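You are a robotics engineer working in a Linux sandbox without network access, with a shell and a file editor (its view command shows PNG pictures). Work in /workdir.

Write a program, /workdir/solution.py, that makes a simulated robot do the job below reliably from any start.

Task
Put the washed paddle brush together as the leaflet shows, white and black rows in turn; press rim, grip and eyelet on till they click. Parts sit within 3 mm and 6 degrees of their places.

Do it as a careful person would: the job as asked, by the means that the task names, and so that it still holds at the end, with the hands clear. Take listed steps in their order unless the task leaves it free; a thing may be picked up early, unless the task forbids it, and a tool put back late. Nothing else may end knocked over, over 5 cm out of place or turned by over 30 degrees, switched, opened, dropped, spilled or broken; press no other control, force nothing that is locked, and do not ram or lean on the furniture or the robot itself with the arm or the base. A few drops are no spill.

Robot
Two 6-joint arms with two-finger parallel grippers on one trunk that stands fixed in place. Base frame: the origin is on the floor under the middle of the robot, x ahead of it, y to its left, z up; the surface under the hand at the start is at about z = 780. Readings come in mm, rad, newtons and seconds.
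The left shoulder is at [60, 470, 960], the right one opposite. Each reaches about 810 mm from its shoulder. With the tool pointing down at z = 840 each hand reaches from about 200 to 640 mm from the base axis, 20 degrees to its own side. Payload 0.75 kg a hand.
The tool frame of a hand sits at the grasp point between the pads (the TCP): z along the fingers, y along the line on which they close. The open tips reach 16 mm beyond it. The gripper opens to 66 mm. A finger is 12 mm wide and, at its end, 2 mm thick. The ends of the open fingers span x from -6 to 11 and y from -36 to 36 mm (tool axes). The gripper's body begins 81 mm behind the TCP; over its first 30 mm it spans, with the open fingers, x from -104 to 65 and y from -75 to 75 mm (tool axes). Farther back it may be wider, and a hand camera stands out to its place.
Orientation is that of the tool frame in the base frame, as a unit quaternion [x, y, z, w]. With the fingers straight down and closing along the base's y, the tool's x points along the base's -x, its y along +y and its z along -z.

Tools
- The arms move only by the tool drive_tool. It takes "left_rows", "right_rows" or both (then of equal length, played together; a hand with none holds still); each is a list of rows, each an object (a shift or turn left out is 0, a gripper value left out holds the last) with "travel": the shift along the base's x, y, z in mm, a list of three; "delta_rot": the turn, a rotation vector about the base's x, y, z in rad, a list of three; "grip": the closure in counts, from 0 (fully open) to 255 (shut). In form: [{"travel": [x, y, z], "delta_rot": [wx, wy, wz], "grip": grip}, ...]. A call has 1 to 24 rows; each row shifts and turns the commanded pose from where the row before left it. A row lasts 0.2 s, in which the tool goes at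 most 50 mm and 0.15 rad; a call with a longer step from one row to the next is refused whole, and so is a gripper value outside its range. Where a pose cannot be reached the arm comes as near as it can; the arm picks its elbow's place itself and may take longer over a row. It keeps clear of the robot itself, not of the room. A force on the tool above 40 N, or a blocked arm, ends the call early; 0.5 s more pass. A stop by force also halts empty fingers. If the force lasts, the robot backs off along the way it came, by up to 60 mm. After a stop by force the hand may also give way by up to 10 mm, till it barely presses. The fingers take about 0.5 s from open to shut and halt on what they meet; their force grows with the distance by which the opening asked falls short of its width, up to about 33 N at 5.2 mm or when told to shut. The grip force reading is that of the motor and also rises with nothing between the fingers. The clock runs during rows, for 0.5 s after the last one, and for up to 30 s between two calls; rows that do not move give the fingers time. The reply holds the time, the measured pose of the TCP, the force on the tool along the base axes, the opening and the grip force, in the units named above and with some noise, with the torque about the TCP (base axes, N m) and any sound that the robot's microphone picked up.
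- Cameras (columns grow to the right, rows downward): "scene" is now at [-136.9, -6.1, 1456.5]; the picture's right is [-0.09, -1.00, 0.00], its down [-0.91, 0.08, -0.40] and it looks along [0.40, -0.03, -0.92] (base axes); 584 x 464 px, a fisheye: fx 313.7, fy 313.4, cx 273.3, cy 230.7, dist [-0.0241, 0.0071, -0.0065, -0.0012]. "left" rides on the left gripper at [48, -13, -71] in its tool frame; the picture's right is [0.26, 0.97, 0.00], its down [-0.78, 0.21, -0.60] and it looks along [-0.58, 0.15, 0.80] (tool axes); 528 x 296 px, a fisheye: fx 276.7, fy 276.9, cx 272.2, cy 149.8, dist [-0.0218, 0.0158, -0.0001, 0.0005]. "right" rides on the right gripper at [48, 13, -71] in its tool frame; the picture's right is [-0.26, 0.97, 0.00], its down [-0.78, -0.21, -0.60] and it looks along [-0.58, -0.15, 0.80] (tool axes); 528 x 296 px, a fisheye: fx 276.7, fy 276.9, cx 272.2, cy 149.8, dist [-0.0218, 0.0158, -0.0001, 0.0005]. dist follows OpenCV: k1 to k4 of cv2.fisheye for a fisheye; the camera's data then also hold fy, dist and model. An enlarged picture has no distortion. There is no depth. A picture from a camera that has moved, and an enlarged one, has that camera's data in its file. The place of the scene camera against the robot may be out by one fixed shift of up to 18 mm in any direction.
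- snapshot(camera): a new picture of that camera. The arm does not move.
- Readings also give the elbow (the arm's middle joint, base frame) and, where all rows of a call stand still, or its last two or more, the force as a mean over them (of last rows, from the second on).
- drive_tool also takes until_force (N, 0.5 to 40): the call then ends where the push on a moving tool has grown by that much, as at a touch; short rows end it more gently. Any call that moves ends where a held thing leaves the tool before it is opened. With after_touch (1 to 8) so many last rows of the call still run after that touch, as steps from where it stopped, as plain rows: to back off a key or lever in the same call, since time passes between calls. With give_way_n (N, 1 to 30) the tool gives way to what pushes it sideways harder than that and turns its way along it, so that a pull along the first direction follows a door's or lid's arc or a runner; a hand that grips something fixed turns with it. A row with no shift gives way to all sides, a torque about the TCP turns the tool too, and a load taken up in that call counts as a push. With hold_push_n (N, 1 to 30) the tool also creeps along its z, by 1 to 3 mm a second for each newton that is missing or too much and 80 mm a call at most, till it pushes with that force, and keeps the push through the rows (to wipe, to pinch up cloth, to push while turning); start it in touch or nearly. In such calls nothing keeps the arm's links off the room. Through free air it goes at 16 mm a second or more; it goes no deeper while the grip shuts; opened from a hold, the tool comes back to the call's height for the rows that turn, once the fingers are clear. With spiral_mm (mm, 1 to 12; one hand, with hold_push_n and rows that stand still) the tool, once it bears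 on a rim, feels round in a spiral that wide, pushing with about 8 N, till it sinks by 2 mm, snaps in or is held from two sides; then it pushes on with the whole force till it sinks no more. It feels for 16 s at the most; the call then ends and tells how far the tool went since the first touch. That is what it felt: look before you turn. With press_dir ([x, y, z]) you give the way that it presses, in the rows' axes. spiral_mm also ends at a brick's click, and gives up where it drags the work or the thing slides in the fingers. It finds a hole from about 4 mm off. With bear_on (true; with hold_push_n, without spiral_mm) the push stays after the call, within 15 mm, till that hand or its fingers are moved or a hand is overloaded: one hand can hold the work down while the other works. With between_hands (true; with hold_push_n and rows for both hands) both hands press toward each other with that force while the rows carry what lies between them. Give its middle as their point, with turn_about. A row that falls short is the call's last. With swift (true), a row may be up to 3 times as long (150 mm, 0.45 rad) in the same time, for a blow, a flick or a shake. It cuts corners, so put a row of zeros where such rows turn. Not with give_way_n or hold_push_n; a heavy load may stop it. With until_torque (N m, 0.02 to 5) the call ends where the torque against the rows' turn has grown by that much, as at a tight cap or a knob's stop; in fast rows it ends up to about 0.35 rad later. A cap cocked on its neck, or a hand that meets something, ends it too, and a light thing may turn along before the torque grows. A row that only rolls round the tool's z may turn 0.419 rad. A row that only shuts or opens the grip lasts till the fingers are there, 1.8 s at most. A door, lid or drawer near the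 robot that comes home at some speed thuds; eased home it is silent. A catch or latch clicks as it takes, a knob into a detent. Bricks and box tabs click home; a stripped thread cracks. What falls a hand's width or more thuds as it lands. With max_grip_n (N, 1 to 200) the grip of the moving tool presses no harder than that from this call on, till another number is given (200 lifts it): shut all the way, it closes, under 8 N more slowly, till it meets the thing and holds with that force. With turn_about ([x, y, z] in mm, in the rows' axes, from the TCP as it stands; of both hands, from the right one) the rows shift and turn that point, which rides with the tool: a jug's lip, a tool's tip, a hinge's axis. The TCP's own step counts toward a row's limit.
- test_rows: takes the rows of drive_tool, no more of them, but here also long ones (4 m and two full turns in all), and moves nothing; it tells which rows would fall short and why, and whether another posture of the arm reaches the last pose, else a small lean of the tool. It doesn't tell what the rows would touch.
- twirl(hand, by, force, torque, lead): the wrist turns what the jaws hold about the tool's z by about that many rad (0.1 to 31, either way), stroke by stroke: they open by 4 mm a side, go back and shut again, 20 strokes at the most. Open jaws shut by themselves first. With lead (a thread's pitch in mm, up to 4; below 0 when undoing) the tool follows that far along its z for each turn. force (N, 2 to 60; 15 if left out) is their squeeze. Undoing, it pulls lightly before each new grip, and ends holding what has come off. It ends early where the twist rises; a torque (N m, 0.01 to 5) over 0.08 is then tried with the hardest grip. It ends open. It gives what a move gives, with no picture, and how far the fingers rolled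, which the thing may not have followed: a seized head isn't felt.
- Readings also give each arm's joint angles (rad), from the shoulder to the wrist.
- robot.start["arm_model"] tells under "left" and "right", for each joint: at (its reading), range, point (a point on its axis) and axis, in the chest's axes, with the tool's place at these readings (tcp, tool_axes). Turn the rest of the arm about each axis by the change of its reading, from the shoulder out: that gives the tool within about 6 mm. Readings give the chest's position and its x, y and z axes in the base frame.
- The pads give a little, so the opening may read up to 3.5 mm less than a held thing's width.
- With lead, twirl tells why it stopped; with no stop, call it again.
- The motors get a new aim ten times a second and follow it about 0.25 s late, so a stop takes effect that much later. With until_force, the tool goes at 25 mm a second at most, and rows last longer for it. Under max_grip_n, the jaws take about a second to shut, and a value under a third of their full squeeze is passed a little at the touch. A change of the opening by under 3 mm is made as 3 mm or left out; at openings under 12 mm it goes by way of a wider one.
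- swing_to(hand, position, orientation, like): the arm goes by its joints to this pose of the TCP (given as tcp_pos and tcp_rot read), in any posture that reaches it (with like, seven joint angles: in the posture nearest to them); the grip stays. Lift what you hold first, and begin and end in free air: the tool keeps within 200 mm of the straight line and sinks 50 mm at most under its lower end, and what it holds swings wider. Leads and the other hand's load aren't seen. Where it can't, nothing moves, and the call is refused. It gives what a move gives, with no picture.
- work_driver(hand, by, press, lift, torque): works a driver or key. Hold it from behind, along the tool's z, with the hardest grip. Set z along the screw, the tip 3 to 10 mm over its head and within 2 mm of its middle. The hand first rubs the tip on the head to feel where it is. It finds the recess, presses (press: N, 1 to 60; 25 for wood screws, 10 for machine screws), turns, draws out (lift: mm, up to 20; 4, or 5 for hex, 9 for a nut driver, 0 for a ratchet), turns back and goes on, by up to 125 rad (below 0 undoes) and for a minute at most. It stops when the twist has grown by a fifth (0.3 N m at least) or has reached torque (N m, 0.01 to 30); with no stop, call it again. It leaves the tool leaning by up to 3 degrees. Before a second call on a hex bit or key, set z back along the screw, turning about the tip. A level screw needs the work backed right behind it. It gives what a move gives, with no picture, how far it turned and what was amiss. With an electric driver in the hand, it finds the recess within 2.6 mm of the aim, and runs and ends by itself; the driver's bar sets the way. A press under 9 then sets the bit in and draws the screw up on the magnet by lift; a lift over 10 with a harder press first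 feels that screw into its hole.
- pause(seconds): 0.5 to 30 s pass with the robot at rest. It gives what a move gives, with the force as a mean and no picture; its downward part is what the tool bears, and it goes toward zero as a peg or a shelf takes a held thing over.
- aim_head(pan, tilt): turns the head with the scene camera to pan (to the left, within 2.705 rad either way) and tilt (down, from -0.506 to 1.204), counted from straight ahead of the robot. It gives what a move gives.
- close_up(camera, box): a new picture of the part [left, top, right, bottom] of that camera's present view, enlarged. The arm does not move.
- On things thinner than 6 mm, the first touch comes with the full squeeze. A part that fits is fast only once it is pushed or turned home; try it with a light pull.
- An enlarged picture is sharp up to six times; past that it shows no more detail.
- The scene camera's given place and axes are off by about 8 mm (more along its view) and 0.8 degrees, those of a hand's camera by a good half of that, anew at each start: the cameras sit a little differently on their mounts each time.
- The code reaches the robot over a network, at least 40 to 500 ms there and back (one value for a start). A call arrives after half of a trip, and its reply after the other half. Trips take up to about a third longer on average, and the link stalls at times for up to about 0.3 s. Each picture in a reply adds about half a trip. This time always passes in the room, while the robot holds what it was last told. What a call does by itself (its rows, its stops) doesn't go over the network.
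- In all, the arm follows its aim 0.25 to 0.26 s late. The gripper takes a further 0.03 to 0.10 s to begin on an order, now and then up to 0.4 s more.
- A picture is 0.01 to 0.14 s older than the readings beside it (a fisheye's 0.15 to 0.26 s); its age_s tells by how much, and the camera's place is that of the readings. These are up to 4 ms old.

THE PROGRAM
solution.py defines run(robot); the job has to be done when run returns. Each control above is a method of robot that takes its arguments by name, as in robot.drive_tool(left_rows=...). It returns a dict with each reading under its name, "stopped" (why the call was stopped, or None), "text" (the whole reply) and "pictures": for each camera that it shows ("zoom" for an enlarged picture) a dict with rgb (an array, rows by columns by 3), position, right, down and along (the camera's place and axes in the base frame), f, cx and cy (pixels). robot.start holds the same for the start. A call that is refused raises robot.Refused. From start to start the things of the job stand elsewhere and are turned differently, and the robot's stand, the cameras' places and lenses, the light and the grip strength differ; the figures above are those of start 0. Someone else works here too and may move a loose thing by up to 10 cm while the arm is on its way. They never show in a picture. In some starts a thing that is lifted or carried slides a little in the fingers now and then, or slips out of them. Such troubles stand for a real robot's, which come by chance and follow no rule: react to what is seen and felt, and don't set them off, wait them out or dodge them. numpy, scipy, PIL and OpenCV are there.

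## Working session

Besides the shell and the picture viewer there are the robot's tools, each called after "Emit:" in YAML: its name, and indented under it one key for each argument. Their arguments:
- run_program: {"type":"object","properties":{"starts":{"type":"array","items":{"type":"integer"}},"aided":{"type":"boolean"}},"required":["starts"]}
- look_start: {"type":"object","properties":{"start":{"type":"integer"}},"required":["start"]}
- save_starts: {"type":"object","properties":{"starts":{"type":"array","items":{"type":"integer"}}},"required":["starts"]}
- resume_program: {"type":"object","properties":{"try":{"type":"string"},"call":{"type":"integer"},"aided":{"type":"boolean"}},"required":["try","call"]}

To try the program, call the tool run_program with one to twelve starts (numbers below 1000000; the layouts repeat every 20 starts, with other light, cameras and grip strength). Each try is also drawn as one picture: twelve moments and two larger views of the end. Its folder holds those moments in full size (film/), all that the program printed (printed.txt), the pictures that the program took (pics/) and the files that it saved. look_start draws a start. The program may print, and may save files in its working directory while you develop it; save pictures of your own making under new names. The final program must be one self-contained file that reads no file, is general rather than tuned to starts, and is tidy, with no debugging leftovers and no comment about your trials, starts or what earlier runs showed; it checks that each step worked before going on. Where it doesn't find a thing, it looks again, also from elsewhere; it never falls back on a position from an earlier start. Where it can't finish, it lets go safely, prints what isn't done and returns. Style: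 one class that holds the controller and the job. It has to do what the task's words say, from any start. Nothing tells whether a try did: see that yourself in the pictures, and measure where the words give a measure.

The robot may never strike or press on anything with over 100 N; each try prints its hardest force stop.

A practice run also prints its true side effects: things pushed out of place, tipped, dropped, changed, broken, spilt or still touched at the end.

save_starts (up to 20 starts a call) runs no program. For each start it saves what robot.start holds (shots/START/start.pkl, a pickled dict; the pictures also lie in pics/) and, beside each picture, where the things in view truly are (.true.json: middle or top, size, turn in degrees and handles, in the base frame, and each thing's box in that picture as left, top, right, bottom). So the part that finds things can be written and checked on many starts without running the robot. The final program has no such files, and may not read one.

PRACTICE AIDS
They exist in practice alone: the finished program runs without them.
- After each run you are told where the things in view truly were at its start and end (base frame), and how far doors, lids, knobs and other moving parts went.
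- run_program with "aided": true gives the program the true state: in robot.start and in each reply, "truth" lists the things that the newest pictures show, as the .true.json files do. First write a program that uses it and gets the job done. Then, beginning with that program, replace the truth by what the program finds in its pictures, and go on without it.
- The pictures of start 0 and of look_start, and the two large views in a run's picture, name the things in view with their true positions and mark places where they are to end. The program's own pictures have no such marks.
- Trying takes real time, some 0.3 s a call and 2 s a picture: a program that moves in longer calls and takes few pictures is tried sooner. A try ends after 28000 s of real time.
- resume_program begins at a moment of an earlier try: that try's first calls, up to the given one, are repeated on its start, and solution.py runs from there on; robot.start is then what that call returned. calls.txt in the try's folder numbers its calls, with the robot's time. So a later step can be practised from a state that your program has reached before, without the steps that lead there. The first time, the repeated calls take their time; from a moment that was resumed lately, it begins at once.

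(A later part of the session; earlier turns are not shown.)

```bash
cd /workdir && cat src/a_geom.py src/b_shapes.py
```

```text
from itertools import product
from types import SimpleNamespace

import cv2
import numpy as np
from scipy.spatial.transform import Rotation

inv = np.linalg.inv
norm = np.linalg.norm
RANDOM = np.random.default_rng(0)
TABLE = 780.0


# ---------------------------------------------------------------- frames

def frame(x=0.0, y=0.0, z=0.0, yaw=0.0, pitch=0.0, roll=0.0):
    """A 4 x 4 pose from a place in mm and angles in degrees."""
    pose = np.eye(4)
    pose[:3, :3] = Rotation.from_euler("ZYX", [yaw, pitch, roll], degrees=True).as_matrix()
    pose[:3, 3] = x, y, z
    return pose


def compose(place, axes):
    pose = np.eye(4)
    pose[:3, :3], pose[:3, 3] = axes, place
    return pose


def apply(pose, points):
    return np.asarray(points, float) @ pose[:3, :3].T + pose[:3, 3]


def turn(vector):
    return Rotation.from_rotvec(vector).as_matrix()


def rotvec(axes):
    return Rotation.from_matrix(axes[:3, :3]).as_rotvec()


def nudge(pose, step):
    """The pose shifted and turned in its own axes."""
    return pose @ compose(step[:3], turn(step[3:]))


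def offset(pose, other):
    """The step that nudges pose onto other."""
    between = inv(pose) @ other
    return np.r_[between[:3, 3], rotvec(between)]


def raised(pose, height):
    return frame(z=height) @ pose


def on_table(pose):
    return frame(pose[0, 3], pose[1, 3], TABLE, yaw_of(pose))


def yaw_of(pose):
    return np.degrees(np.arctan2(pose[1, 0], pose[0, 0]))


def tilt_of(pose):
    return np.degrees(np.arccos(np.clip(pose[2, 2], -1, 1)))


def wrap(angle, period=360.0):
    return (angle + period / 2) % period - period / 2


def unit(vectors):
    return vectors / np.maximum(norm(vectors, axis=-1, keepdims=True), 1e-9)


# ---------------------------------------------------------------- edges and solids
# An edge sample is a row of point and tangent. A solid is six planes, negative inside.

def line(start, end, step=2.5):
    start, end = np.array(start, float), np.array(end, float)
    count = max(2, round(norm(end - start) / step))
    along = (np.arange(count)[:, None] + 0.5) / count
    return np.hstack([start + along * (end - start), np.tile(unit(end - start), (count, 1))])


def arc(x, y, z, radius, start=0, end=360, count=24):
    angle = np.radians(start + (end - start) * (np.arange(count) + 0.5) / count)
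    cos, sin = np.cos(angle), np.sin(angle)
    return np.stack([x + radius * cos, y + radius * sin, z + 0 * cos, -sin, cos, 0 * cos], 1)


def outline(x, z, a, b, radius=0.0, counts=(20, 12, 2)):
    """A rounded rectangle of half sizes a and b about (x, 0, z), counter-clockwise."""
    parts = []
    for k, (sx, sy) in enumerate([(1, 1), (-1, 1), (-1, -1), (1, -1)]):
        if k % 2:
            ends = (x + sx * a, sy * (b - radius), z), (x + sx * a, -sy * (b - radius), z)
        else:
            ends = (x + sx * (a - radius), sy * b, z), (x - sx * (a - radius), sy * b, z)
        parts.append(line(*ends, norm(np.subtract(*ends)) / counts[k % 2]))
        if radius:
            parts.append(arc(x + sx * (a - radius), sy * (b - radius), z, radius, 90 * k, 90 * k + 90, counts[2]))
    return np.vstack(parts)


def tagged(edges, hollow=False, brink=False, border=False):
    """Adds two marks: the edge is the top of a wall, and the part's colour ends at it."""
    return np.c_[edges * np.repeat([1, -1 if hollow else 1], 3), np.tile([brink, border], (len(edges), 1))]


def box(x0, x1, y0, y1, z0, z1):
    return np.array([[-1, 0, 0, x0], [1, 0, 0, -x1], [0, -1, 0, y0],
                     [0, 1, 0, -y1], [0, 0, -1, z0], [0, 0, 1, -z1]], float)


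def walls(x, a, b, inner_a, inner_b, z0, z1, corner=0.0):
    """Four solids round a rectangular hollow."""
    return [box(x - a + corner, x + a - corner, inner_b, b, z0, z1),
            box(x - a + corner, x + a - corner, -b, -inner_b, z0, z1),
            box(x + inner_a, x + a, -b + corner, b - corner, z0, z1),
            box(x - a, x - inner_a, -b + corner, b - corner, z0, z1)]


def grid(xs, ys, z):
    return np.array([(x, y, z) for x in xs for y in ys], float)


def moved(pose, solids, grow=0.0):
    planes = np.asarray(solids) @ inv(pose)
    planes[..., 3] -= grow
    return planes


def hidden(points, eye, solids):
    """Which points have a solid between them and the eye."""
    if not len(solids):
        return np.zeros(len(points), bool)
    near = solids[..., :3] @ points.T + solids[..., 3:]
    far = (solids[..., :3] @ eye + solids[..., 3])[..., None]
    cut = near / np.where(near == far, 1e-9, near - far)
    enter = np.where((near > 0) & (far <= 0), cut, 0).max(1)
    leave = np.where((near <= 0) & (far > 0), cut, 1).min(1)
    return ((enter < leave) & ~((near > 0) & (far > 0)).any(1)).any(0)


# ---------------------------------------------------------------- the parts (mm)

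GROOVE_X, HOLE_X = -107.1, -160.0
SLOTS, RACK_SLOTS = 13.0 * np.arange(-3, 4), 27.0 * np.arange(-3, 4)


def finger_shape(gap):
    """Both fingers in the tool's frame, from their tips up."""
    edges, solids = [], []
    for side in (1, -1):
        def corner(front, outer, up):
            return (5 + 0.178 * up if front else -4.9 - 0.37 * up,
                    side * (gap / 2 + (1.56 + 0.449 * up if outer else 0.098 * up - 0.14)), 16 - up)

        edges += [line(corner(*kind, 1), corner(*kind, 30), 1.6) for kind in ((1, 1), (1, 0), (0, 0))]
        edges += [line(corner(1, 0, 0), corner(1, 1, 0), 0.6), line(corner(1, 0, 0), corner(0, 0, 0), 1)]
        planes = np.array([[1, 0, 0.178, -7.85], [-1, 0, 0.37, -10.82], [0, side, 0.449, -gap / 2 - 8.74],
                           [0, -side, -0.098, gap / 2 + 1.43], [0, 0, 1, -16], [0, 0, -1, -70]])
        solids.append(planes / norm(planes[:, :3], axis=1, keepdims=True))
    return SimpleNamespace(edges=tagged(np.vstack(edges)), solids=np.array(solids), colour=None)


def make_shape(edges, solids, size, colour=None, inside=(), around=(), rests=(), period=180):
    """A part with its foot on z = 0, which looks the same after a turn by period.

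    size: from x, to x, half width, height. rests: the other ways in which it can lie on a table.
    """
    corners = np.array([(x, y, z) for x in size[:2] for y in (-size[2], size[2]) for z in (0, size[3])], float)
    return SimpleNamespace(
        edges=np.vstack(edges), solids=np.array(solids), corners=corners, height=size[3], colour=colour,
        rests=[np.eye(4), *rests], period=period,
        inside=np.vstack([points[:, :3] for points in inside]) if colour else None,
        around=np.vstack([points[:, :3] for points in around]) if colour else None)


def body_shape():
    """The origin lies under the middle of the tray, and the handle points along -x."""
    def beside_neck(edges):
        return edges[(edges[:, 0] > -50) | (np.abs(edges[:, 1]) > 19)]

    def handle(z, grow=0.0):
        xs, widths = (-160, -148, -135, -100, -68), np.array([13.35, 13.75, 14.1, 12.75, 11.0]) + grow
        parts = [arc(-159.8, 0, z, widths[0], 90, 270, 16)]
        for k in range(4):
            parts += [line((xs[k + 1], widths[k + 1], z), (xs[k], widths[k], z), 3.5),
                      line((xs[k], -widths[k], z), (xs[k + 1], -widths[k + 1], z), 3.5)]
        return np.vstack(parts)

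    edges = [tagged(beside_neck(outline(0, 6.9, 52, 28.95, 9.4, (30, 14, 3))), brink=True, border=True),
             tagged(beside_neck(outline(0, 0.5, 52, 29, 9.4, (8, 4, 1)))),
             tagged(outline(0, 6.9, 48.5, 26, 6, (24, 14, 2)), hollow=True, brink=True),
             tagged(outline(GROOVE_X, 11, 33.2, 7.85, 4.8, (24, 5, 3)), hollow=True, brink=True),
             tagged(arc(HOLE_X, 0, 11, 6.2, count=30), hollow=True, border=True),
             tagged(handle(9.8), brink=True, border=True), tagged(handle(1.6)[::2])]
    solids = (walls(0, 51.7, 28.7, 48.5, 26, 0, 6.8, 3) + walls(GROOVE_X, 46, 11.3, 33.2, 7.85, 0, 10.4)
              + [box(-49, 49, -26, 26, 0, 4), box(-170, -53, -9, 9, 0, 9), box(-163, -90, -12.5, 12.5, 1, 7)])
    return make_shape(edges, solids, (-173, 52, 29, 11), "purple",
                      [outline(0, 7, 50.3, 27.3, 8), handle(11, -2.5)],
                      [beside_neck(outline(0, 7, 54.5, 31.5, 11)), handle(10, 2.5)], period=360)


def cushion_shape():
    edges = [tagged(outline(0, 9.9, 48, 25.5, 5.5, (30, 14, 2)), brink=True, border=True),
             tagged(outline(0, 0.2, 47.7, 25.3, 5.5, (14, 8, 1)), border=True)]
    solids = [box(-45.7, 45.7, 23.1, 25.2, 0, 9.8), box(-45.7, 45.7, -25.2, -23.1, 0, 9.8),
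              box(-47.6, 47.6, -22, 22, 0, 3.5), box(-47.6, -42.2, -23, 23, 0, 9.8)]
    for x in SLOTS:
        edges.append(tagged(outline(x, 9.9, 3.15, 23.1, 0, (3, 10, 0)), hollow=True, brink=True))
        solids.append(box(x + 3.2, min(x + 9.8, 47.6), -23, 23, 0, 9.8))
    return make_shape(edges, solids, (-48, 48, 25.5, 10), "red",
                      [outline(0, 10, 46, 24, 3), grid(SLOTS[1:] - 6.5, (-15, 0, 15), 10)],
                      [outline(0, z, 50.5, 28, 5) for z in (0, 10)])


def rim_shape():
    edges = [tagged(outline(0, 9.4, 51.75, 28.8, 9.4, (30, 14, 3)), brink=True, border=True),
             tagged(outline(0, 0, 51.8, 28.9, 9.4, (12, 6, 2))),
             tagged(outline(0, 10, 44.25, 19.35, 4.1, (30, 14, 2)), hollow=True, border=True)]
    solids = walls(0, 51.3, 28.4, 48.5, 26, 0, 9.1, 3) + walls(0, 50, 27, 44.7, 19.6, 8, 9.7, 3)
    return make_shape(edges, solids, (-52, 52, 29, 10), "purple",
                      [outline(0, 10, 50, 27, 8), outline(0, 10, 46.5, 21.5, 5)],
                      [outline(0, 10, 54.5, 31.5, 11), outline(0, 10, 42, 17, 3)])


def grip_shape():
    edges = [tagged(outline(0, 10.9, 32.9, 7.4, 4.9, (30, 5, 4)), brink=True, border=True),
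             tagged(outline(0, 0.3, 32.8, 7.1, 4.9, (20, 4, 3)), border=True)]
    solids = [box(-30, 30, -7.1, 7.1, 0.5, 10.6), box(-32.5, 32.5, -4, 4, 0.5, 10.6)]
    return make_shape(edges, solids, (-33, 33, 7.5, 12), "dark",
                      [outline(0, z, 31.5, 6, 3, (14, 3, 1)) for z in (2, 10)],
                      [outline(0, z, 35.5, 10, 6, (20, 5, 2)) for z in (0, 11)])


def eyelet_shape():
    circles = [(15.5, 7.95), (14.6, 8.75), (10, 8.75), (1.2, 5.98), (15.5, 4.53), (14.9, 3.9)]
    edges = [tagged(arc(0, 0, z, radius), brink=z == 14.6) for z, radius in circles]
    solids = ([box(4, 8.4, -2.2, 2.2, 10, 14.6) @ frame(yaw=yaw) for yaw in range(0, 360, 30)]
              + [box(-5.4, 5.4, -2.2, 2.2, 0, 10) @ frame(yaw=yaw) for yaw in range(0, 180, 45)])
    return make_shape(edges, solids, (-8.75, 8.75, 8.75, 15.5), period=0,
                      rests=[frame(-7, 0, 5.4, pitch=73), frame(0, 0, 15.5, pitch=180)])


def rack_shape():
    edges = [tagged(outline(0, 15.8, 94.9, 27.9, 2, (40, 14, 1)), brink=True, border=True),
             tagged(outline(0, 8.3, 94.9, 27.9, 2, (20, 6, 1)), border=True)]
    edges += [tagged(outline(x, 16, 3.5, 23.45, 0, (3, 10, 0)), hollow=True, border=True) for x in RACK_SLOTS]
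    return make_shape(edges, [box(-94.4, 94.4, -27.6, 27.6, 0, 15)], (-103, 103, 38, 34), "teal",
                      [outline(0, 16, 93, 26, 0, (40, 10, 0)),
                       grid(np.r_[RACK_SLOTS - 6, RACK_SLOTS + 6], (-20, -7, 7, 20), 16)],
                      [outline(0, z, 98, 31, 0, (40, 10, 0)) for z in (10, 16)]
                      + [grid(RACK_SLOTS, range(-21, 22, 3), 16.5)])


def row_shape(white):
    """A strip along x with nine ball-tipped pins or eight tufts."""
    edges = [tagged(outline(0, 6, 22.3, 2.5, 0, (30, 8, 0)), brink=True),
             tagged(outline(0, 0, 22.3, 2.5, 0, (20, 6, 0)))]
    solids = [box(-22.3, 22.3, -2.5, 2.5, 0, 6)]
    if white:
        edges += [tagged(arc(x, 0, 22, 1.1, count=8)) for x in range(-16, 17, 4)]
    solids.append(box(-17, 17, -1, 1, 6, 20.8))
    return make_shape(edges, solids, (-22.3, 22.3, 2.5, 23 if white else 21), rests=[frame(0, 10, 2.5, roll=90)])


def squashed(shape, scale):
    """The shape made narrower, as rubber is between the fingers."""
    return SimpleNamespace(**{**vars(shape), "edges": shape.edges * [1, scale, 1, 1, 1, 1, 1, 1],
                              "solids": shape.solids / [1, scale, 1, 1]})


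def joined(brush, shape, seat, outlined):
    """The brush's shape with one more part in its seat. Only a part that fits snugly lends its edges."""
    edges = [brush.edges]
    if outlined:
        edges.append(np.c_[apply(seat, shape.edges[:, :3]), shape.edges[:, 3:6] @ seat[:3, :3].T,
                           shape.edges[:, 6], np.zeros(len(shape.edges))])
    edges, solids = np.vstack(edges), np.vstack([brush.solids, moved(seat, shape.solids)])
    return SimpleNamespace(**{**vars(brush), "edges": edges, "solids": solids, "colour": "purple or red"})
```

```bash
cd /workdir && cat src/c_see.py src/d_arm.py
```

```text
# ---------------------------------------------------------------- pictures

def camera_pose(picture):
    axes = np.stack([picture["right"], picture["down"], picture["along"]], 1)
    return compose(picture["position"], Rotation.from_matrix(axes).as_matrix())


def fisheye_pixels(lens, points):
    """Where points given in the camera's axes fall in its plain picture."""
    radius = np.maximum(norm(points[:, :2], axis=1), 1e-9)
    angle = np.arctan2(radius, points[:, 2])
    bent = angle * np.polyval([*lens["dist"][::-1], 1], angle ** 2)
    return [lens["cx"], lens["cy"]] + points[:, :2] * (bent / radius)[:, None] * [lens["f"], lens["fy"]]


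def in_picture(lens, points, border):
    where = fisheye_pixels(lens, points)
    return ((where > border) & (where < np.array(lens["rgb"].shape[1::-1]) - border)).all(1)


def make_view(picture):
    """An enlarged picture, evenly exposed and smoothed, with its camera's data."""
    rgb = picture["rgb"].astype(np.float32)
    rgb *= 200 / max(np.percentile(rgb.max(2), 90), 20)
    return SimpleNamespace(
        rgb=picture["rgb"], f=picture["f"], centre=np.array([picture["cx"], picture["cy"]]),
        pose=camera_pose(picture), smooth=cv2.GaussianBlur(rgb, (0, 0), 0.8) + 25, size=np.array(rgb.shape[1::-1]))


def colour_score(smooth, colour):
    """From -1 to 1: how well the pixels match one of the parts' colours."""
    if " or " in colour:
        return np.maximum(*(colour_score(smooth, one) for one in colour.split(" or ")))
    log = np.log(smooth)
    red, green, blue = np.moveaxis(log, -1, 0)
    if colour == "purple":
        score = np.minimum(blue - green - 0.14, 2 * (red - green - 0.02)) / 0.06
    elif colour == "red":
        score = (red - green - 0.33) / 0.12
    elif colour == "teal":
        score = (green - red - 0.2) / 0.08
    elif colour == "dark":
        score = np.minimum((4.6 - log.max(-1)) / 0.2, (0.2 - np.ptp(log, axis=-1)) / 0.06)
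    return np.clip(score, -1, 1)


def pixels(view, points):
    """Where points given in the camera's axes fall in the picture."""
    return view.centre + view.f * points[..., :2] / np.maximum(points[..., 2:], 1)


def sample(image, where, border=cv2.BORDER_REPLICATE):
    return cv2.remap(image, where.astype(np.float32), None, cv2.INTER_LINEAR, borderMode=border)


def best_step(score, spread):
    """Cross-entropy search for the step with the highest score."""
    best, root = np.zeros((1, len(spread))), np.diag(spread)
    for count in (1200, 600, 400, 400, 400, 400, 400, 400):
        centres = best[RANDOM.integers(len(best), size=count)]
        steps = np.vstack([best, centres + RANDOM.standard_normal((count, len(spread))) @ root.T])
        best = steps[np.argsort(-score(steps))[:30]]
        root = np.linalg.cholesky(0.5 * np.cov(best.T) + 0.05 * root @ root.T)
    return best[0]


def fit_colour(view, shape, pose, spread, screens):
    """A rough pose in the camera's axes: the part's colour inside its outline, and not around it."""
    score = colour_score(view.smooth[::2, ::2], shape.colour)
    rows, columns = np.mgrid[:score.shape[0]:3, :score.shape[1]:3]
    rays = np.c_[(2 * np.c_[columns.ravel(), rows.ravel()] - view.centre) / view.f, np.ones(rows.size)]
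    covered = hidden(rays * pose[2, 3] * 1.2, np.zeros(3), screens).reshape(rows.shape)
    score[cv2.resize(covered.astype(np.uint8), score.shape[::-1]) > 0] = 0
    score = cv2.GaussianBlur(score, (0, 0), view.f / pose[2, 3] * 0.4)
    prior = pose
    for scale in (1.0, 0.3):
        around = shape.around[~hidden(shape.around, inv(pose)[:3, 3], moved(np.eye(4), shape.solids, 1.0))]
        points = np.vstack([shape.inside, around])
        weights = np.r_[np.full(len(shape.inside), 1 / len(shape.inside)), np.full(len(around), -1 / len(around))]
        base = offset(prior, pose)

        def value(steps):
            local = points @ turn(steps[:, 3:]).transpose(0, 2, 1) + steps[:, None, :3]
            seen = sample(score, pixels(view, apply(pose, local)) / 2, cv2.BORDER_CONSTANT)
            return seen @ weights - 0.006 * (((steps + base) / spread) ** 2).sum(1)

        step = best_step(value, spread * scale)
        pose = nudge(pose, step)
    return pose


def edge_profiles(view, shape, pose, screens, reach, stride):
    """For the edge samples in sight: edge strength across them, and their shift for a step of the pose."""
    points, tangents = shape.edges[:, :3], shape.edges[:, 3:6]
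    seen = apply(pose, points)
    where = pixels(view, seen)
    keep = ((where > 4) & (where < view.size - 5)).all(1) & ~hidden(seen, np.zeros(3), screens)
    eye = inv(pose)[:3, 3]
    keep &= ~hidden(points, eye, moved(np.eye(4), shape.solids, -0.1))
    index = np.flatnonzero(keep)
    if len(index) < 8:
        return None
    points, seen, where = points[keep], seen[keep], where[keep]
    along = unit(pixels(view, seen + 0.1 * tangents[keep] @ pose[:3, :3].T) - where)
    across = along[:, ::-1] * [1, -1]
    shifts = np.arange(-reach - 2, reach + 3) * stride
    spots = where[:, None] + across[:, None] * shifts[:, None]
    levels = sum(sample(view.smooth, spots + k * along[:, None]) for k in (-3, -1.5, 0, 1.5, 3)) / 5
    change = levels[:, 4:] - levels[:, :-4] if stride <= 0.5 else levels[:, 3:-1] - levels[:, 1:-3]
    strength = norm(change / levels.mean(1, keepdims=True), axis=2)
    slope = view.f / seen[:, 2:] * np.c_[across, -(across * seen[:, :2]).sum(1) / seen[:, 2]] @ pose[:3, :3]
    outward = np.cross(tangents[keep], [0, 0, 1])
    brink, border = shape.edges[keep, 6:].T
    trust = 1 - 0.7 * brink * (((eye - points) * outward).sum(1) > 0)
    fading = np.zeros_like(strength)
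    if shape.colour:
        colour = colour_score(levels, shape.colour)
        sign = border * np.sign((slope * outward).sum(1))
        fading = np.maximum((colour[:, :-4] - colour[:, 4:]) * sign[:, None], 0) / 2
    return SimpleNamespace(index=index, strength=strength, fading=fading, trust=trust, where=where,
                           jacobian=np.c_[slope, np.cross(points, slope)])


def nearest_edges(profile, stride, width):
    """For each sample the shift in pixels to the likeliest edge, and that edge's weight."""
    strength = profile.strength
    left, middle, right = strength[:, :-2], strength[:, 1:-1], strength[:, 2:]
    shifts = (np.arange(middle.shape[1]) - middle.shape[1] // 2) * stride
    weight = middle ** 2 / (middle ** 2 + 0.06 ** 2) * ((middle >= left) & (middle >= right))
    pick = np.argmax(weight * middle ** 0.3 * np.exp(-0.5 * (shifts / width) ** 2), 1)
    a, b, c, weight = (values[np.arange(len(pick)), pick] for values in (left, middle, right, weight))
    return shifts[pick] + np.clip(0.5 * (a - c) / np.minimum(a - 2 * b + c, -1e-6), -0.5, 0.5) * stride, weight


def fit_edges(view, shape, pose, prior, spread, screens, doubt):
    """Lays the shape's edges on the picture's, from a pose that is right to within doubt (mm)."""
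    per_mm = view.f / norm(pose[:3, 3])
    extent = np.abs(shape.edges[:, :3]).max()
    while doubt * per_mm > 2.0:
        stride = max(1.0, doubt * per_mm / 6)
        reach = int(3 * doubt * per_mm / stride) + 2
        profile = edge_profiles(view, shape, pose, screens, reach, stride)
        if profile is None:
            break
        table = profile.strength / (profile.strength + 0.12) + 1.5 * profile.fading
        table = cv2.GaussianBlur(table, (0, 1), doubt * per_mm / stride / 7) - table.mean(1, keepdims=True)
        base, rows = offset(prior, pose), np.arange(len(table))

        def value(steps):
            column = np.rint(steps @ profile.jacobian.T / stride + reach).astype(int).clip(0, 2 * reach)
            return table[rows, column].mean(1) - 0.002 * (((steps + base) / spread) ** 2).sum(1)

        step = best_step(value, np.minimum(spread, doubt * np.r_[1, 1, 1.5, np.full(3, 1.5 / extent)]))
        pose = nudge(pose, step)
        doubt /= 2.5
    match = count = 0
    for width in (3.0, 2.5, 2.0, 1.5, 1.2, 1.0):
        profile = edge_profiles(view, shape, pose, screens, 14, 0.5)
        if profile is None:
            break
        shift, weight = nearest_edges(profile, 0.5, width)
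        base, step = offset(prior, pose), np.zeros(6)
        for _ in range(4):
            rest = shift - profile.jacobian @ step
            weighted = profile.jacobian.T * (0.4 * weight * profile.trust / (1 + (rest / (0.6 * width)) ** 2) ** 2)
            step = np.linalg.solve(weighted @ profile.jacobian + np.diag(spread ** -2.0),
                                   weighted @ shift - base / spread ** 2)
        pose = nudge(pose, step)
        match, count = np.average(weight * np.exp(-0.5 * (rest / 1.2) ** 2), weights=profile.trust), len(rest)
    return SimpleNamespace(pose=pose, match=match, share=count / len(shape.edges))


def locate(view, shape, prior, spread, screens):
    """The best fit of a shape near a prior pose, both in the camera's axes."""
    doubt = spread[:2].max()
    fits = []
    for attempt in range(4):
        if doubt < 2.5 or not shape.colour:
            start, rest = prior, doubt * (1 + attempt / 2)
        else:
            start, rest = fit_colour(view, shape, prior, spread, screens), 1.2 + 0.4 * attempt
        fits.append(fit_edges(view, shape, start, prior, spread, screens, rest))
        fits.sort(key=lambda fit: -fit.match)
        if attempt and fits[1].match > fits[0].match - 0.03:
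            break
    return fits[0]


def top_view(view, image, centre, reach, step, screens=()):
    """The picture laid onto a level square, its rows along x and its columns along y, and which part it covers."""
    steps = np.arange(-reach, reach + step / 2, step)
    points = apply(inv(view.pose), np.stack(np.broadcast_arrays(steps[:, None], steps, 0.0), 2) + centre)
    where, coarse = pixels(view, points), points[::3, ::3]
    covered = hidden(coarse.reshape(-1, 3), np.zeros(3), screens).reshape(coarse.shape[:2])
    seen = ((where > 1) & (where < view.size - 2)).all(2) & (cv2.resize(covered.astype("f4"), where.shape[:2]) == 0)
    blur = 0.4 * step * view.f / norm(centre - view.pose[:3, 3])
    return sample(cv2.GaussianBlur(image, (0, 0), blur), where), seen


def edge_field(image, step):
    """The strength of edges from 0 to 1, times the cosine and the sine of twice their direction."""
    dx, dy = np.gradient(np.log(image), step, axis=(0, 1))
    energy = (dx * dx + dy * dy).sum(2, keepdims=True)
    return np.stack([(dx * dx - dy * dy).sum(2), (2 * dx * dy).sum(2)], 2) / (energy + 0.06 ** 2)


def stencil(shape, pose, sight, half, step):
    """How a shape at the origin shows in a top view's edge field and colour score, when seen along sight."""
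    def flat(points):
        return (points - points[:, 2:] * sight / sight[2])[:, :2] / step

    def stamp(points, values, channel):
        rows, columns = (np.rint(flat(apply(pose, points))).astype(int) + half).clip(0, 2 * half).T
        np.add.at(image, (rows, columns, channel), values / len(points))

    image = np.zeros((2 * half + 1, 2 * half + 1, 3), np.float32)
    eye = apply(inv(pose), -sight)
    edges = shape.edges[~hidden(shape.edges[:, :3], eye, moved(np.eye(4), shape.solids, -0.1))]
    tx, ty = unit(flat(edges[:, 3:6] @ pose[:3, :3].T)).T
    stamp(edges[:, :3], ty * ty - tx * tx, 0)
    stamp(edges[:, :3], -2 * tx * ty, 1)
    if shape.colour:
        stamp(shape.inside, 0.5, 2)
        stamp(shape.around[~hidden(shape.around, eye, moved(np.eye(4), shape.solids, 1.0))], -0.5, 2)
    return image


def candidates(view, shape, centre, reach, screens=()):
    """Scores and poses in the base frame at which a shape may lie on the level of a point, within reach of it."""
    middle = shape.corners.mean(0)
    radius = norm(shape.corners - middle, axis=1).max()
    step = np.clip(radius / 28, 0.7, 2.5)
    half, lift = int((radius + 12) / step), np.array([0, 0, 6.0])
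    image, seen = top_view(view, view.smooth, centre + lift, (half + round(reach / step)) * step, step, screens)
    colour = colour_score(image, shape.colour) + 1 if shape.colour else np.zeros(seen.shape)
    field = cv2.GaussianBlur((np.dstack([edge_field(image, step), colour]) * seen[..., None]).astype("f4"), (0, 0), 0.8)
    poses = []
    for rest in shape.rests:
        period = 360 if abs(rest[2, 2]) < 0.9 else shape.period
        yaws = np.arange(0, period, np.degrees(3 * step / radius)) if period else [0]
        poses += [frame(yaw=yaw) @ frame(*-apply(rest, middle)[:2]) @ rest for yaw in yaws]
    scores = np.array([cv2.matchTemplate(field, stencil(shape, frame(*-lift) @ pose, centre - view.pose[:3, 3], half, step),
                                         cv2.TM_CCORR) for pose in poses])
    best, found = scores.max(0), []
    for _ in range(4):
        row, column = np.unravel_index(best.argmax(), best.shape)
        shift = (np.array([row, column]) - len(best) // 2) * step
        found.append((best[row, column], frame(*centre + np.r_[shift, 0]) @ poses[scores[:, row, column].argmax()]))
        cv2.circle(best, (int(column), int(row)), int(10 / step), -1, -1)
    return found


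def like(shape, pose, other):
    """Of the poses that look like this one, the nearest to another."""
    if not shape.period and abs(pose[2, 2]) < 0.9:
        return pose
    options = [pose @ frame(yaw=yaw) for yaw in range(0, 360, shape.period or 5)]
    return max(options, key=lambda option: np.sum(option[:3, :3] * other[:3, :3]))


AREA, AREA_SIZE = np.array([140.0, -600.0]), (700, 1050)


def mosaic(views):
    """Joins enlarged pictures from one place into one that looks straight down on the whole area."""
    pose, scale = compose(views[0].pose[:3, 3], [[0, 1, 0], [1, 0, 0], [0, 0, -1]]), 1.5
    points = np.stack(np.broadcast_arrays(AREA[0] + np.arange(0, AREA_SIZE[0], 1 / scale)[:, None],
                                          AREA[1] + np.arange(0, AREA_SIZE[1], 1 / scale), TABLE), 2)
    total, weights = 0, 1e-6
    for view in views:
        where = pixels(view, apply(inv(view.pose), points))
        weight = np.minimum(where, view.size - 1 - where).min(2, keepdims=True).clip(0, 40) ** 2
        total, weights = total + weight * sample(view.rgb.astype("f4"), where), weights + weight
    cy, cx = (pose[:2, 3] - AREA) * scale
    return make_view({"rgb": total / weights, "f": scale * (pose[2, 3] - TABLE), "cx": cx, "cy": cy,
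                      "position": pose[:3, 3], "right": pose[:3, 0], "down": pose[:3, 1], "along": pose[:3, 2]})


# ---------------------------------------------------------------- arm geometry

JOINTS = [0, 1, 3, 4, 5, 6]
BIAS_SPREAD = np.array([0.012, 0.01, 0.012, 0.03, 0.04, 0.06])
STIFFNESS = np.array([270, 270, 270, 55, 55, 55]) * 1e3

# The joints stick and slip, so each is brought to rest from one side after a short run-up (rad).
APPROACH = np.array([1, 1, 1, -1, -1, 1])
RUN_UP = np.array([6, 8, 9, 15, 18, 14]) * 1e-3
SCATTER = np.array([1.5, 2.5, 3.0, 2.2, 2.5, 3.0]) * 1e-3


def make_arm(start, name):
    """An arm's links, its camera, and what is learnt about it while it works."""
    model, chest = start["arm_model"][name], start["chest position"]
    points = np.array(model["point"])[JOINTS] + chest
    upper, mirror = points[2] - points[1], -np.sign(model["axis"][0][2])
    mount = inv(read_pose(start, name)) @ camera_pose(start["pictures"][name])
    return SimpleNamespace(
        name=name, shoulder=points[1], limits=np.array(model["range"])[JOINTS],
        signs=np.array([mirror, 1, 1, mirror, 1, mirror]),
        upper=norm(upper), crank=np.arccos(upper[2] / norm(upper)) - model["at"][1],
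        fore=norm(points[4] - points[2]), hand=norm(np.add(model["tcp"], chest) - points[4]),
        lens=start["pictures"][name], given_mount=mount, mount=mount,
        aim=None, lead=np.zeros(6), bias=np.zeros(6), bias_cov=np.diag(BIAS_SPREAD ** 2), parked=False,
        held=None, index=None, in_hand=None, width=None, held_match=None, origin=None)


def read_pose(reply, name):
    return compose(reply[name + "_tcp_pos"], Rotation.from_quat(reply[name + "_tcp_rot"]).as_matrix())


def spin(axis, angle):
    cos, sin, i, j = np.cos(angle), np.sin(angle), (axis + 1) % 3, (axis + 2) % 3
    axes = np.eye(3)
    axes[i, i], axes[i, j], axes[j, i], axes[j, j] = cos, -sin, sin, cos
    return axes


def chain(arm, q):
    """The tool's pose, and a point on each joint's axis with that axis."""
    plane = spin(2, -q[0])
    fore = plane @ spin(1, q[1] + q[2] - np.pi / 2)
    bent = fore @ spin(0, -q[3]) @ spin(1, q[4])
    elbow = arm.shoulder + arm.upper * (plane @ spin(1, q[1] + arm.crank))[:, 2]
    wrist = elbow + arm.fore * fore[:, 0]
    pose = compose(wrist + arm.hand * bent[:, 0], bent @ spin(0, -q[5]) @ spin(1, np.pi / 2))
    return (pose, np.array([arm.shoulder, arm.shoulder, elbow, wrist, wrist, wrist]),
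            np.array([[0, 0, -1], plane[:, 1], plane[:, 1], -fore[:, 0], bent[:, 1], -bent[:, 0]]))


def forward(arm, q):
    return chain(arm, q)[0]


def jacobian(arm, q, point):
    """How a point that rides with the tool shifts and turns with each joint."""
    _, origins, axes = chain(arm, q)
    return np.hstack([np.cross(axes, point - origins), axes]).T


def postures(arm, poses):
    """For any array of poses the elbow-up joint angles, the arm's stretch, and whether it is clear of its limits."""
    tool_x, tool_y, tool_z, place = np.moveaxis(poses[..., :3, :], (-1, -2), (0, 1))
    x, y, z = (place[k] - arm.hand * tool_z[k] - arm.shoulder[k] for k in range(3))
    stretch = np.sqrt(x * x + y * y + z * z)
    span = stretch.clip(170, arm.upper + arm.fore - 5)
    lean, swivel = np.arctan2(np.hypot(x, y), z), np.arctan2(y, x)
    upper = lean - np.arccos((span ** 2 + arm.upper ** 2 - arm.fore ** 2) / (2 * span * arm.upper))
    fore = lean + np.arccos((span ** 2 + arm.fore ** 2 - arm.upper ** 2) / (2 * span * arm.fore))
    cos, sin = np.cos(swivel), np.sin(swivel)

    def along(axis):
        return np.sin(fore) * (cos * axis[0] + sin * axis[1]) + np.cos(fore) * axis[2]

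    below = np.cos(fore) * (cos * tool_z[0] + sin * tool_z[1]) - np.sin(fore) * tool_z[2]
    q = np.stack([-swivel, upper - arm.crank, fore - upper + arm.crank,
                  np.arctan2(sin * tool_z[0] - cos * tool_z[1], below), np.arccos(along(tool_z).clip(-1, 1)),
                  np.arctan2(-along(tool_y), -along(tool_x))], -1)
    free = ((q > arm.limits[:, 0] + 0.03) & (q < arm.limits[:, 1] - 0.03)).all(-1)
    return q, stretch, free & (span == stretch) & (q[..., 4] > 0.2) & (np.abs(q[..., 3]) < 1.5)


def inverse(arm, pose):
    q, _, free = postures(arm, pose)
    return q if free else None


def strain(arm, poses):
    """The cost of working at poses: it grows towards the arm's limits, and is infinite close to them."""
    q, stretch, free = postures(arm, poses)
    margin = np.minimum(q - arm.limits[:, 0], arm.limits[:, 1] - q).min(-1)
    cost = (np.maximum(stretch - 500, 0) / 55) ** 3 * 0.6 + 8 * np.maximum(0.35 - margin, 0)
    return np.where(free & (stretch < 592) & (margin > 0.12), cost, np.inf)


def pose_error(pose, goal):
    """Shift and turn from pose to goal, in the base's axes."""
    return np.r_[goal[:3, 3] - pose[:3, 3], rotvec(goal[:3, :3] @ pose[:3, :3].T)]


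def command(arm, q, heading):
    """What to ask of the joints so that they get to q against their friction, or stay there for heading 0."""
    origins = chain(arm, q)[1]
    load = np.hypot(*(origins[3] - origins[0])[:2]) / 400
    sag = np.array([0, -1.5 - 14.5 * load, -6.5, 0, -1, 0])
    friction = np.array([3.5, 4.5 + 9.2 * load, 7, 4, 5, 3.5])
    return q + (sag + heading * friction) * 1e-3


def straight_path(arm, start, end, stride):
    """Joint angles that take the tool along a straight line, the wrist rolling the way that it can."""
    first, last = forward(arm, start), forward(arm, end)
    roll = start[5] - end[5]
    swing = rotvec(last[:3, :3] @ spin(2, -roll) @ first[:3, :3].T)
    shift = last[:3, 3] - first[:3, 3]
    count = int(np.ceil(max(norm(shift) / stride, norm(swing + roll * first[:3, 2]) / 0.135, 1e-6)))
    steps = np.r_[0.5, np.ones(count - 1), 0.5] if count > 1 else np.ones(1)
    shares = np.cumsum(steps) / steps.sum()
    path = [inverse(arm, compose(first[:3, 3] + share * shift,
                                 turn(share * swing) @ first[:3, :3] @ spin(2, share * roll))) for share in shares]
    return start + shares[:, None] * (end - start) if any(q is None for q in path) else np.array(path)


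def joint_step(slopes, error):
    """The step of those joints that are likeliest to make an error small, given in units of its tolerance."""
    options = []
    for pattern in range(1, 64):
        used = (pattern >> np.arange(6)) & 1
        part = slopes * used
        step = np.linalg.solve(part.T @ part + 200 * np.eye(6), part.T @ error)
        options.append((norm(error - part @ step) ** 2 + 0.5 * norm(part * SCATTER) ** 2, step, used > 0))
    return min(options, key=lambda option: option[0])[1:]
```

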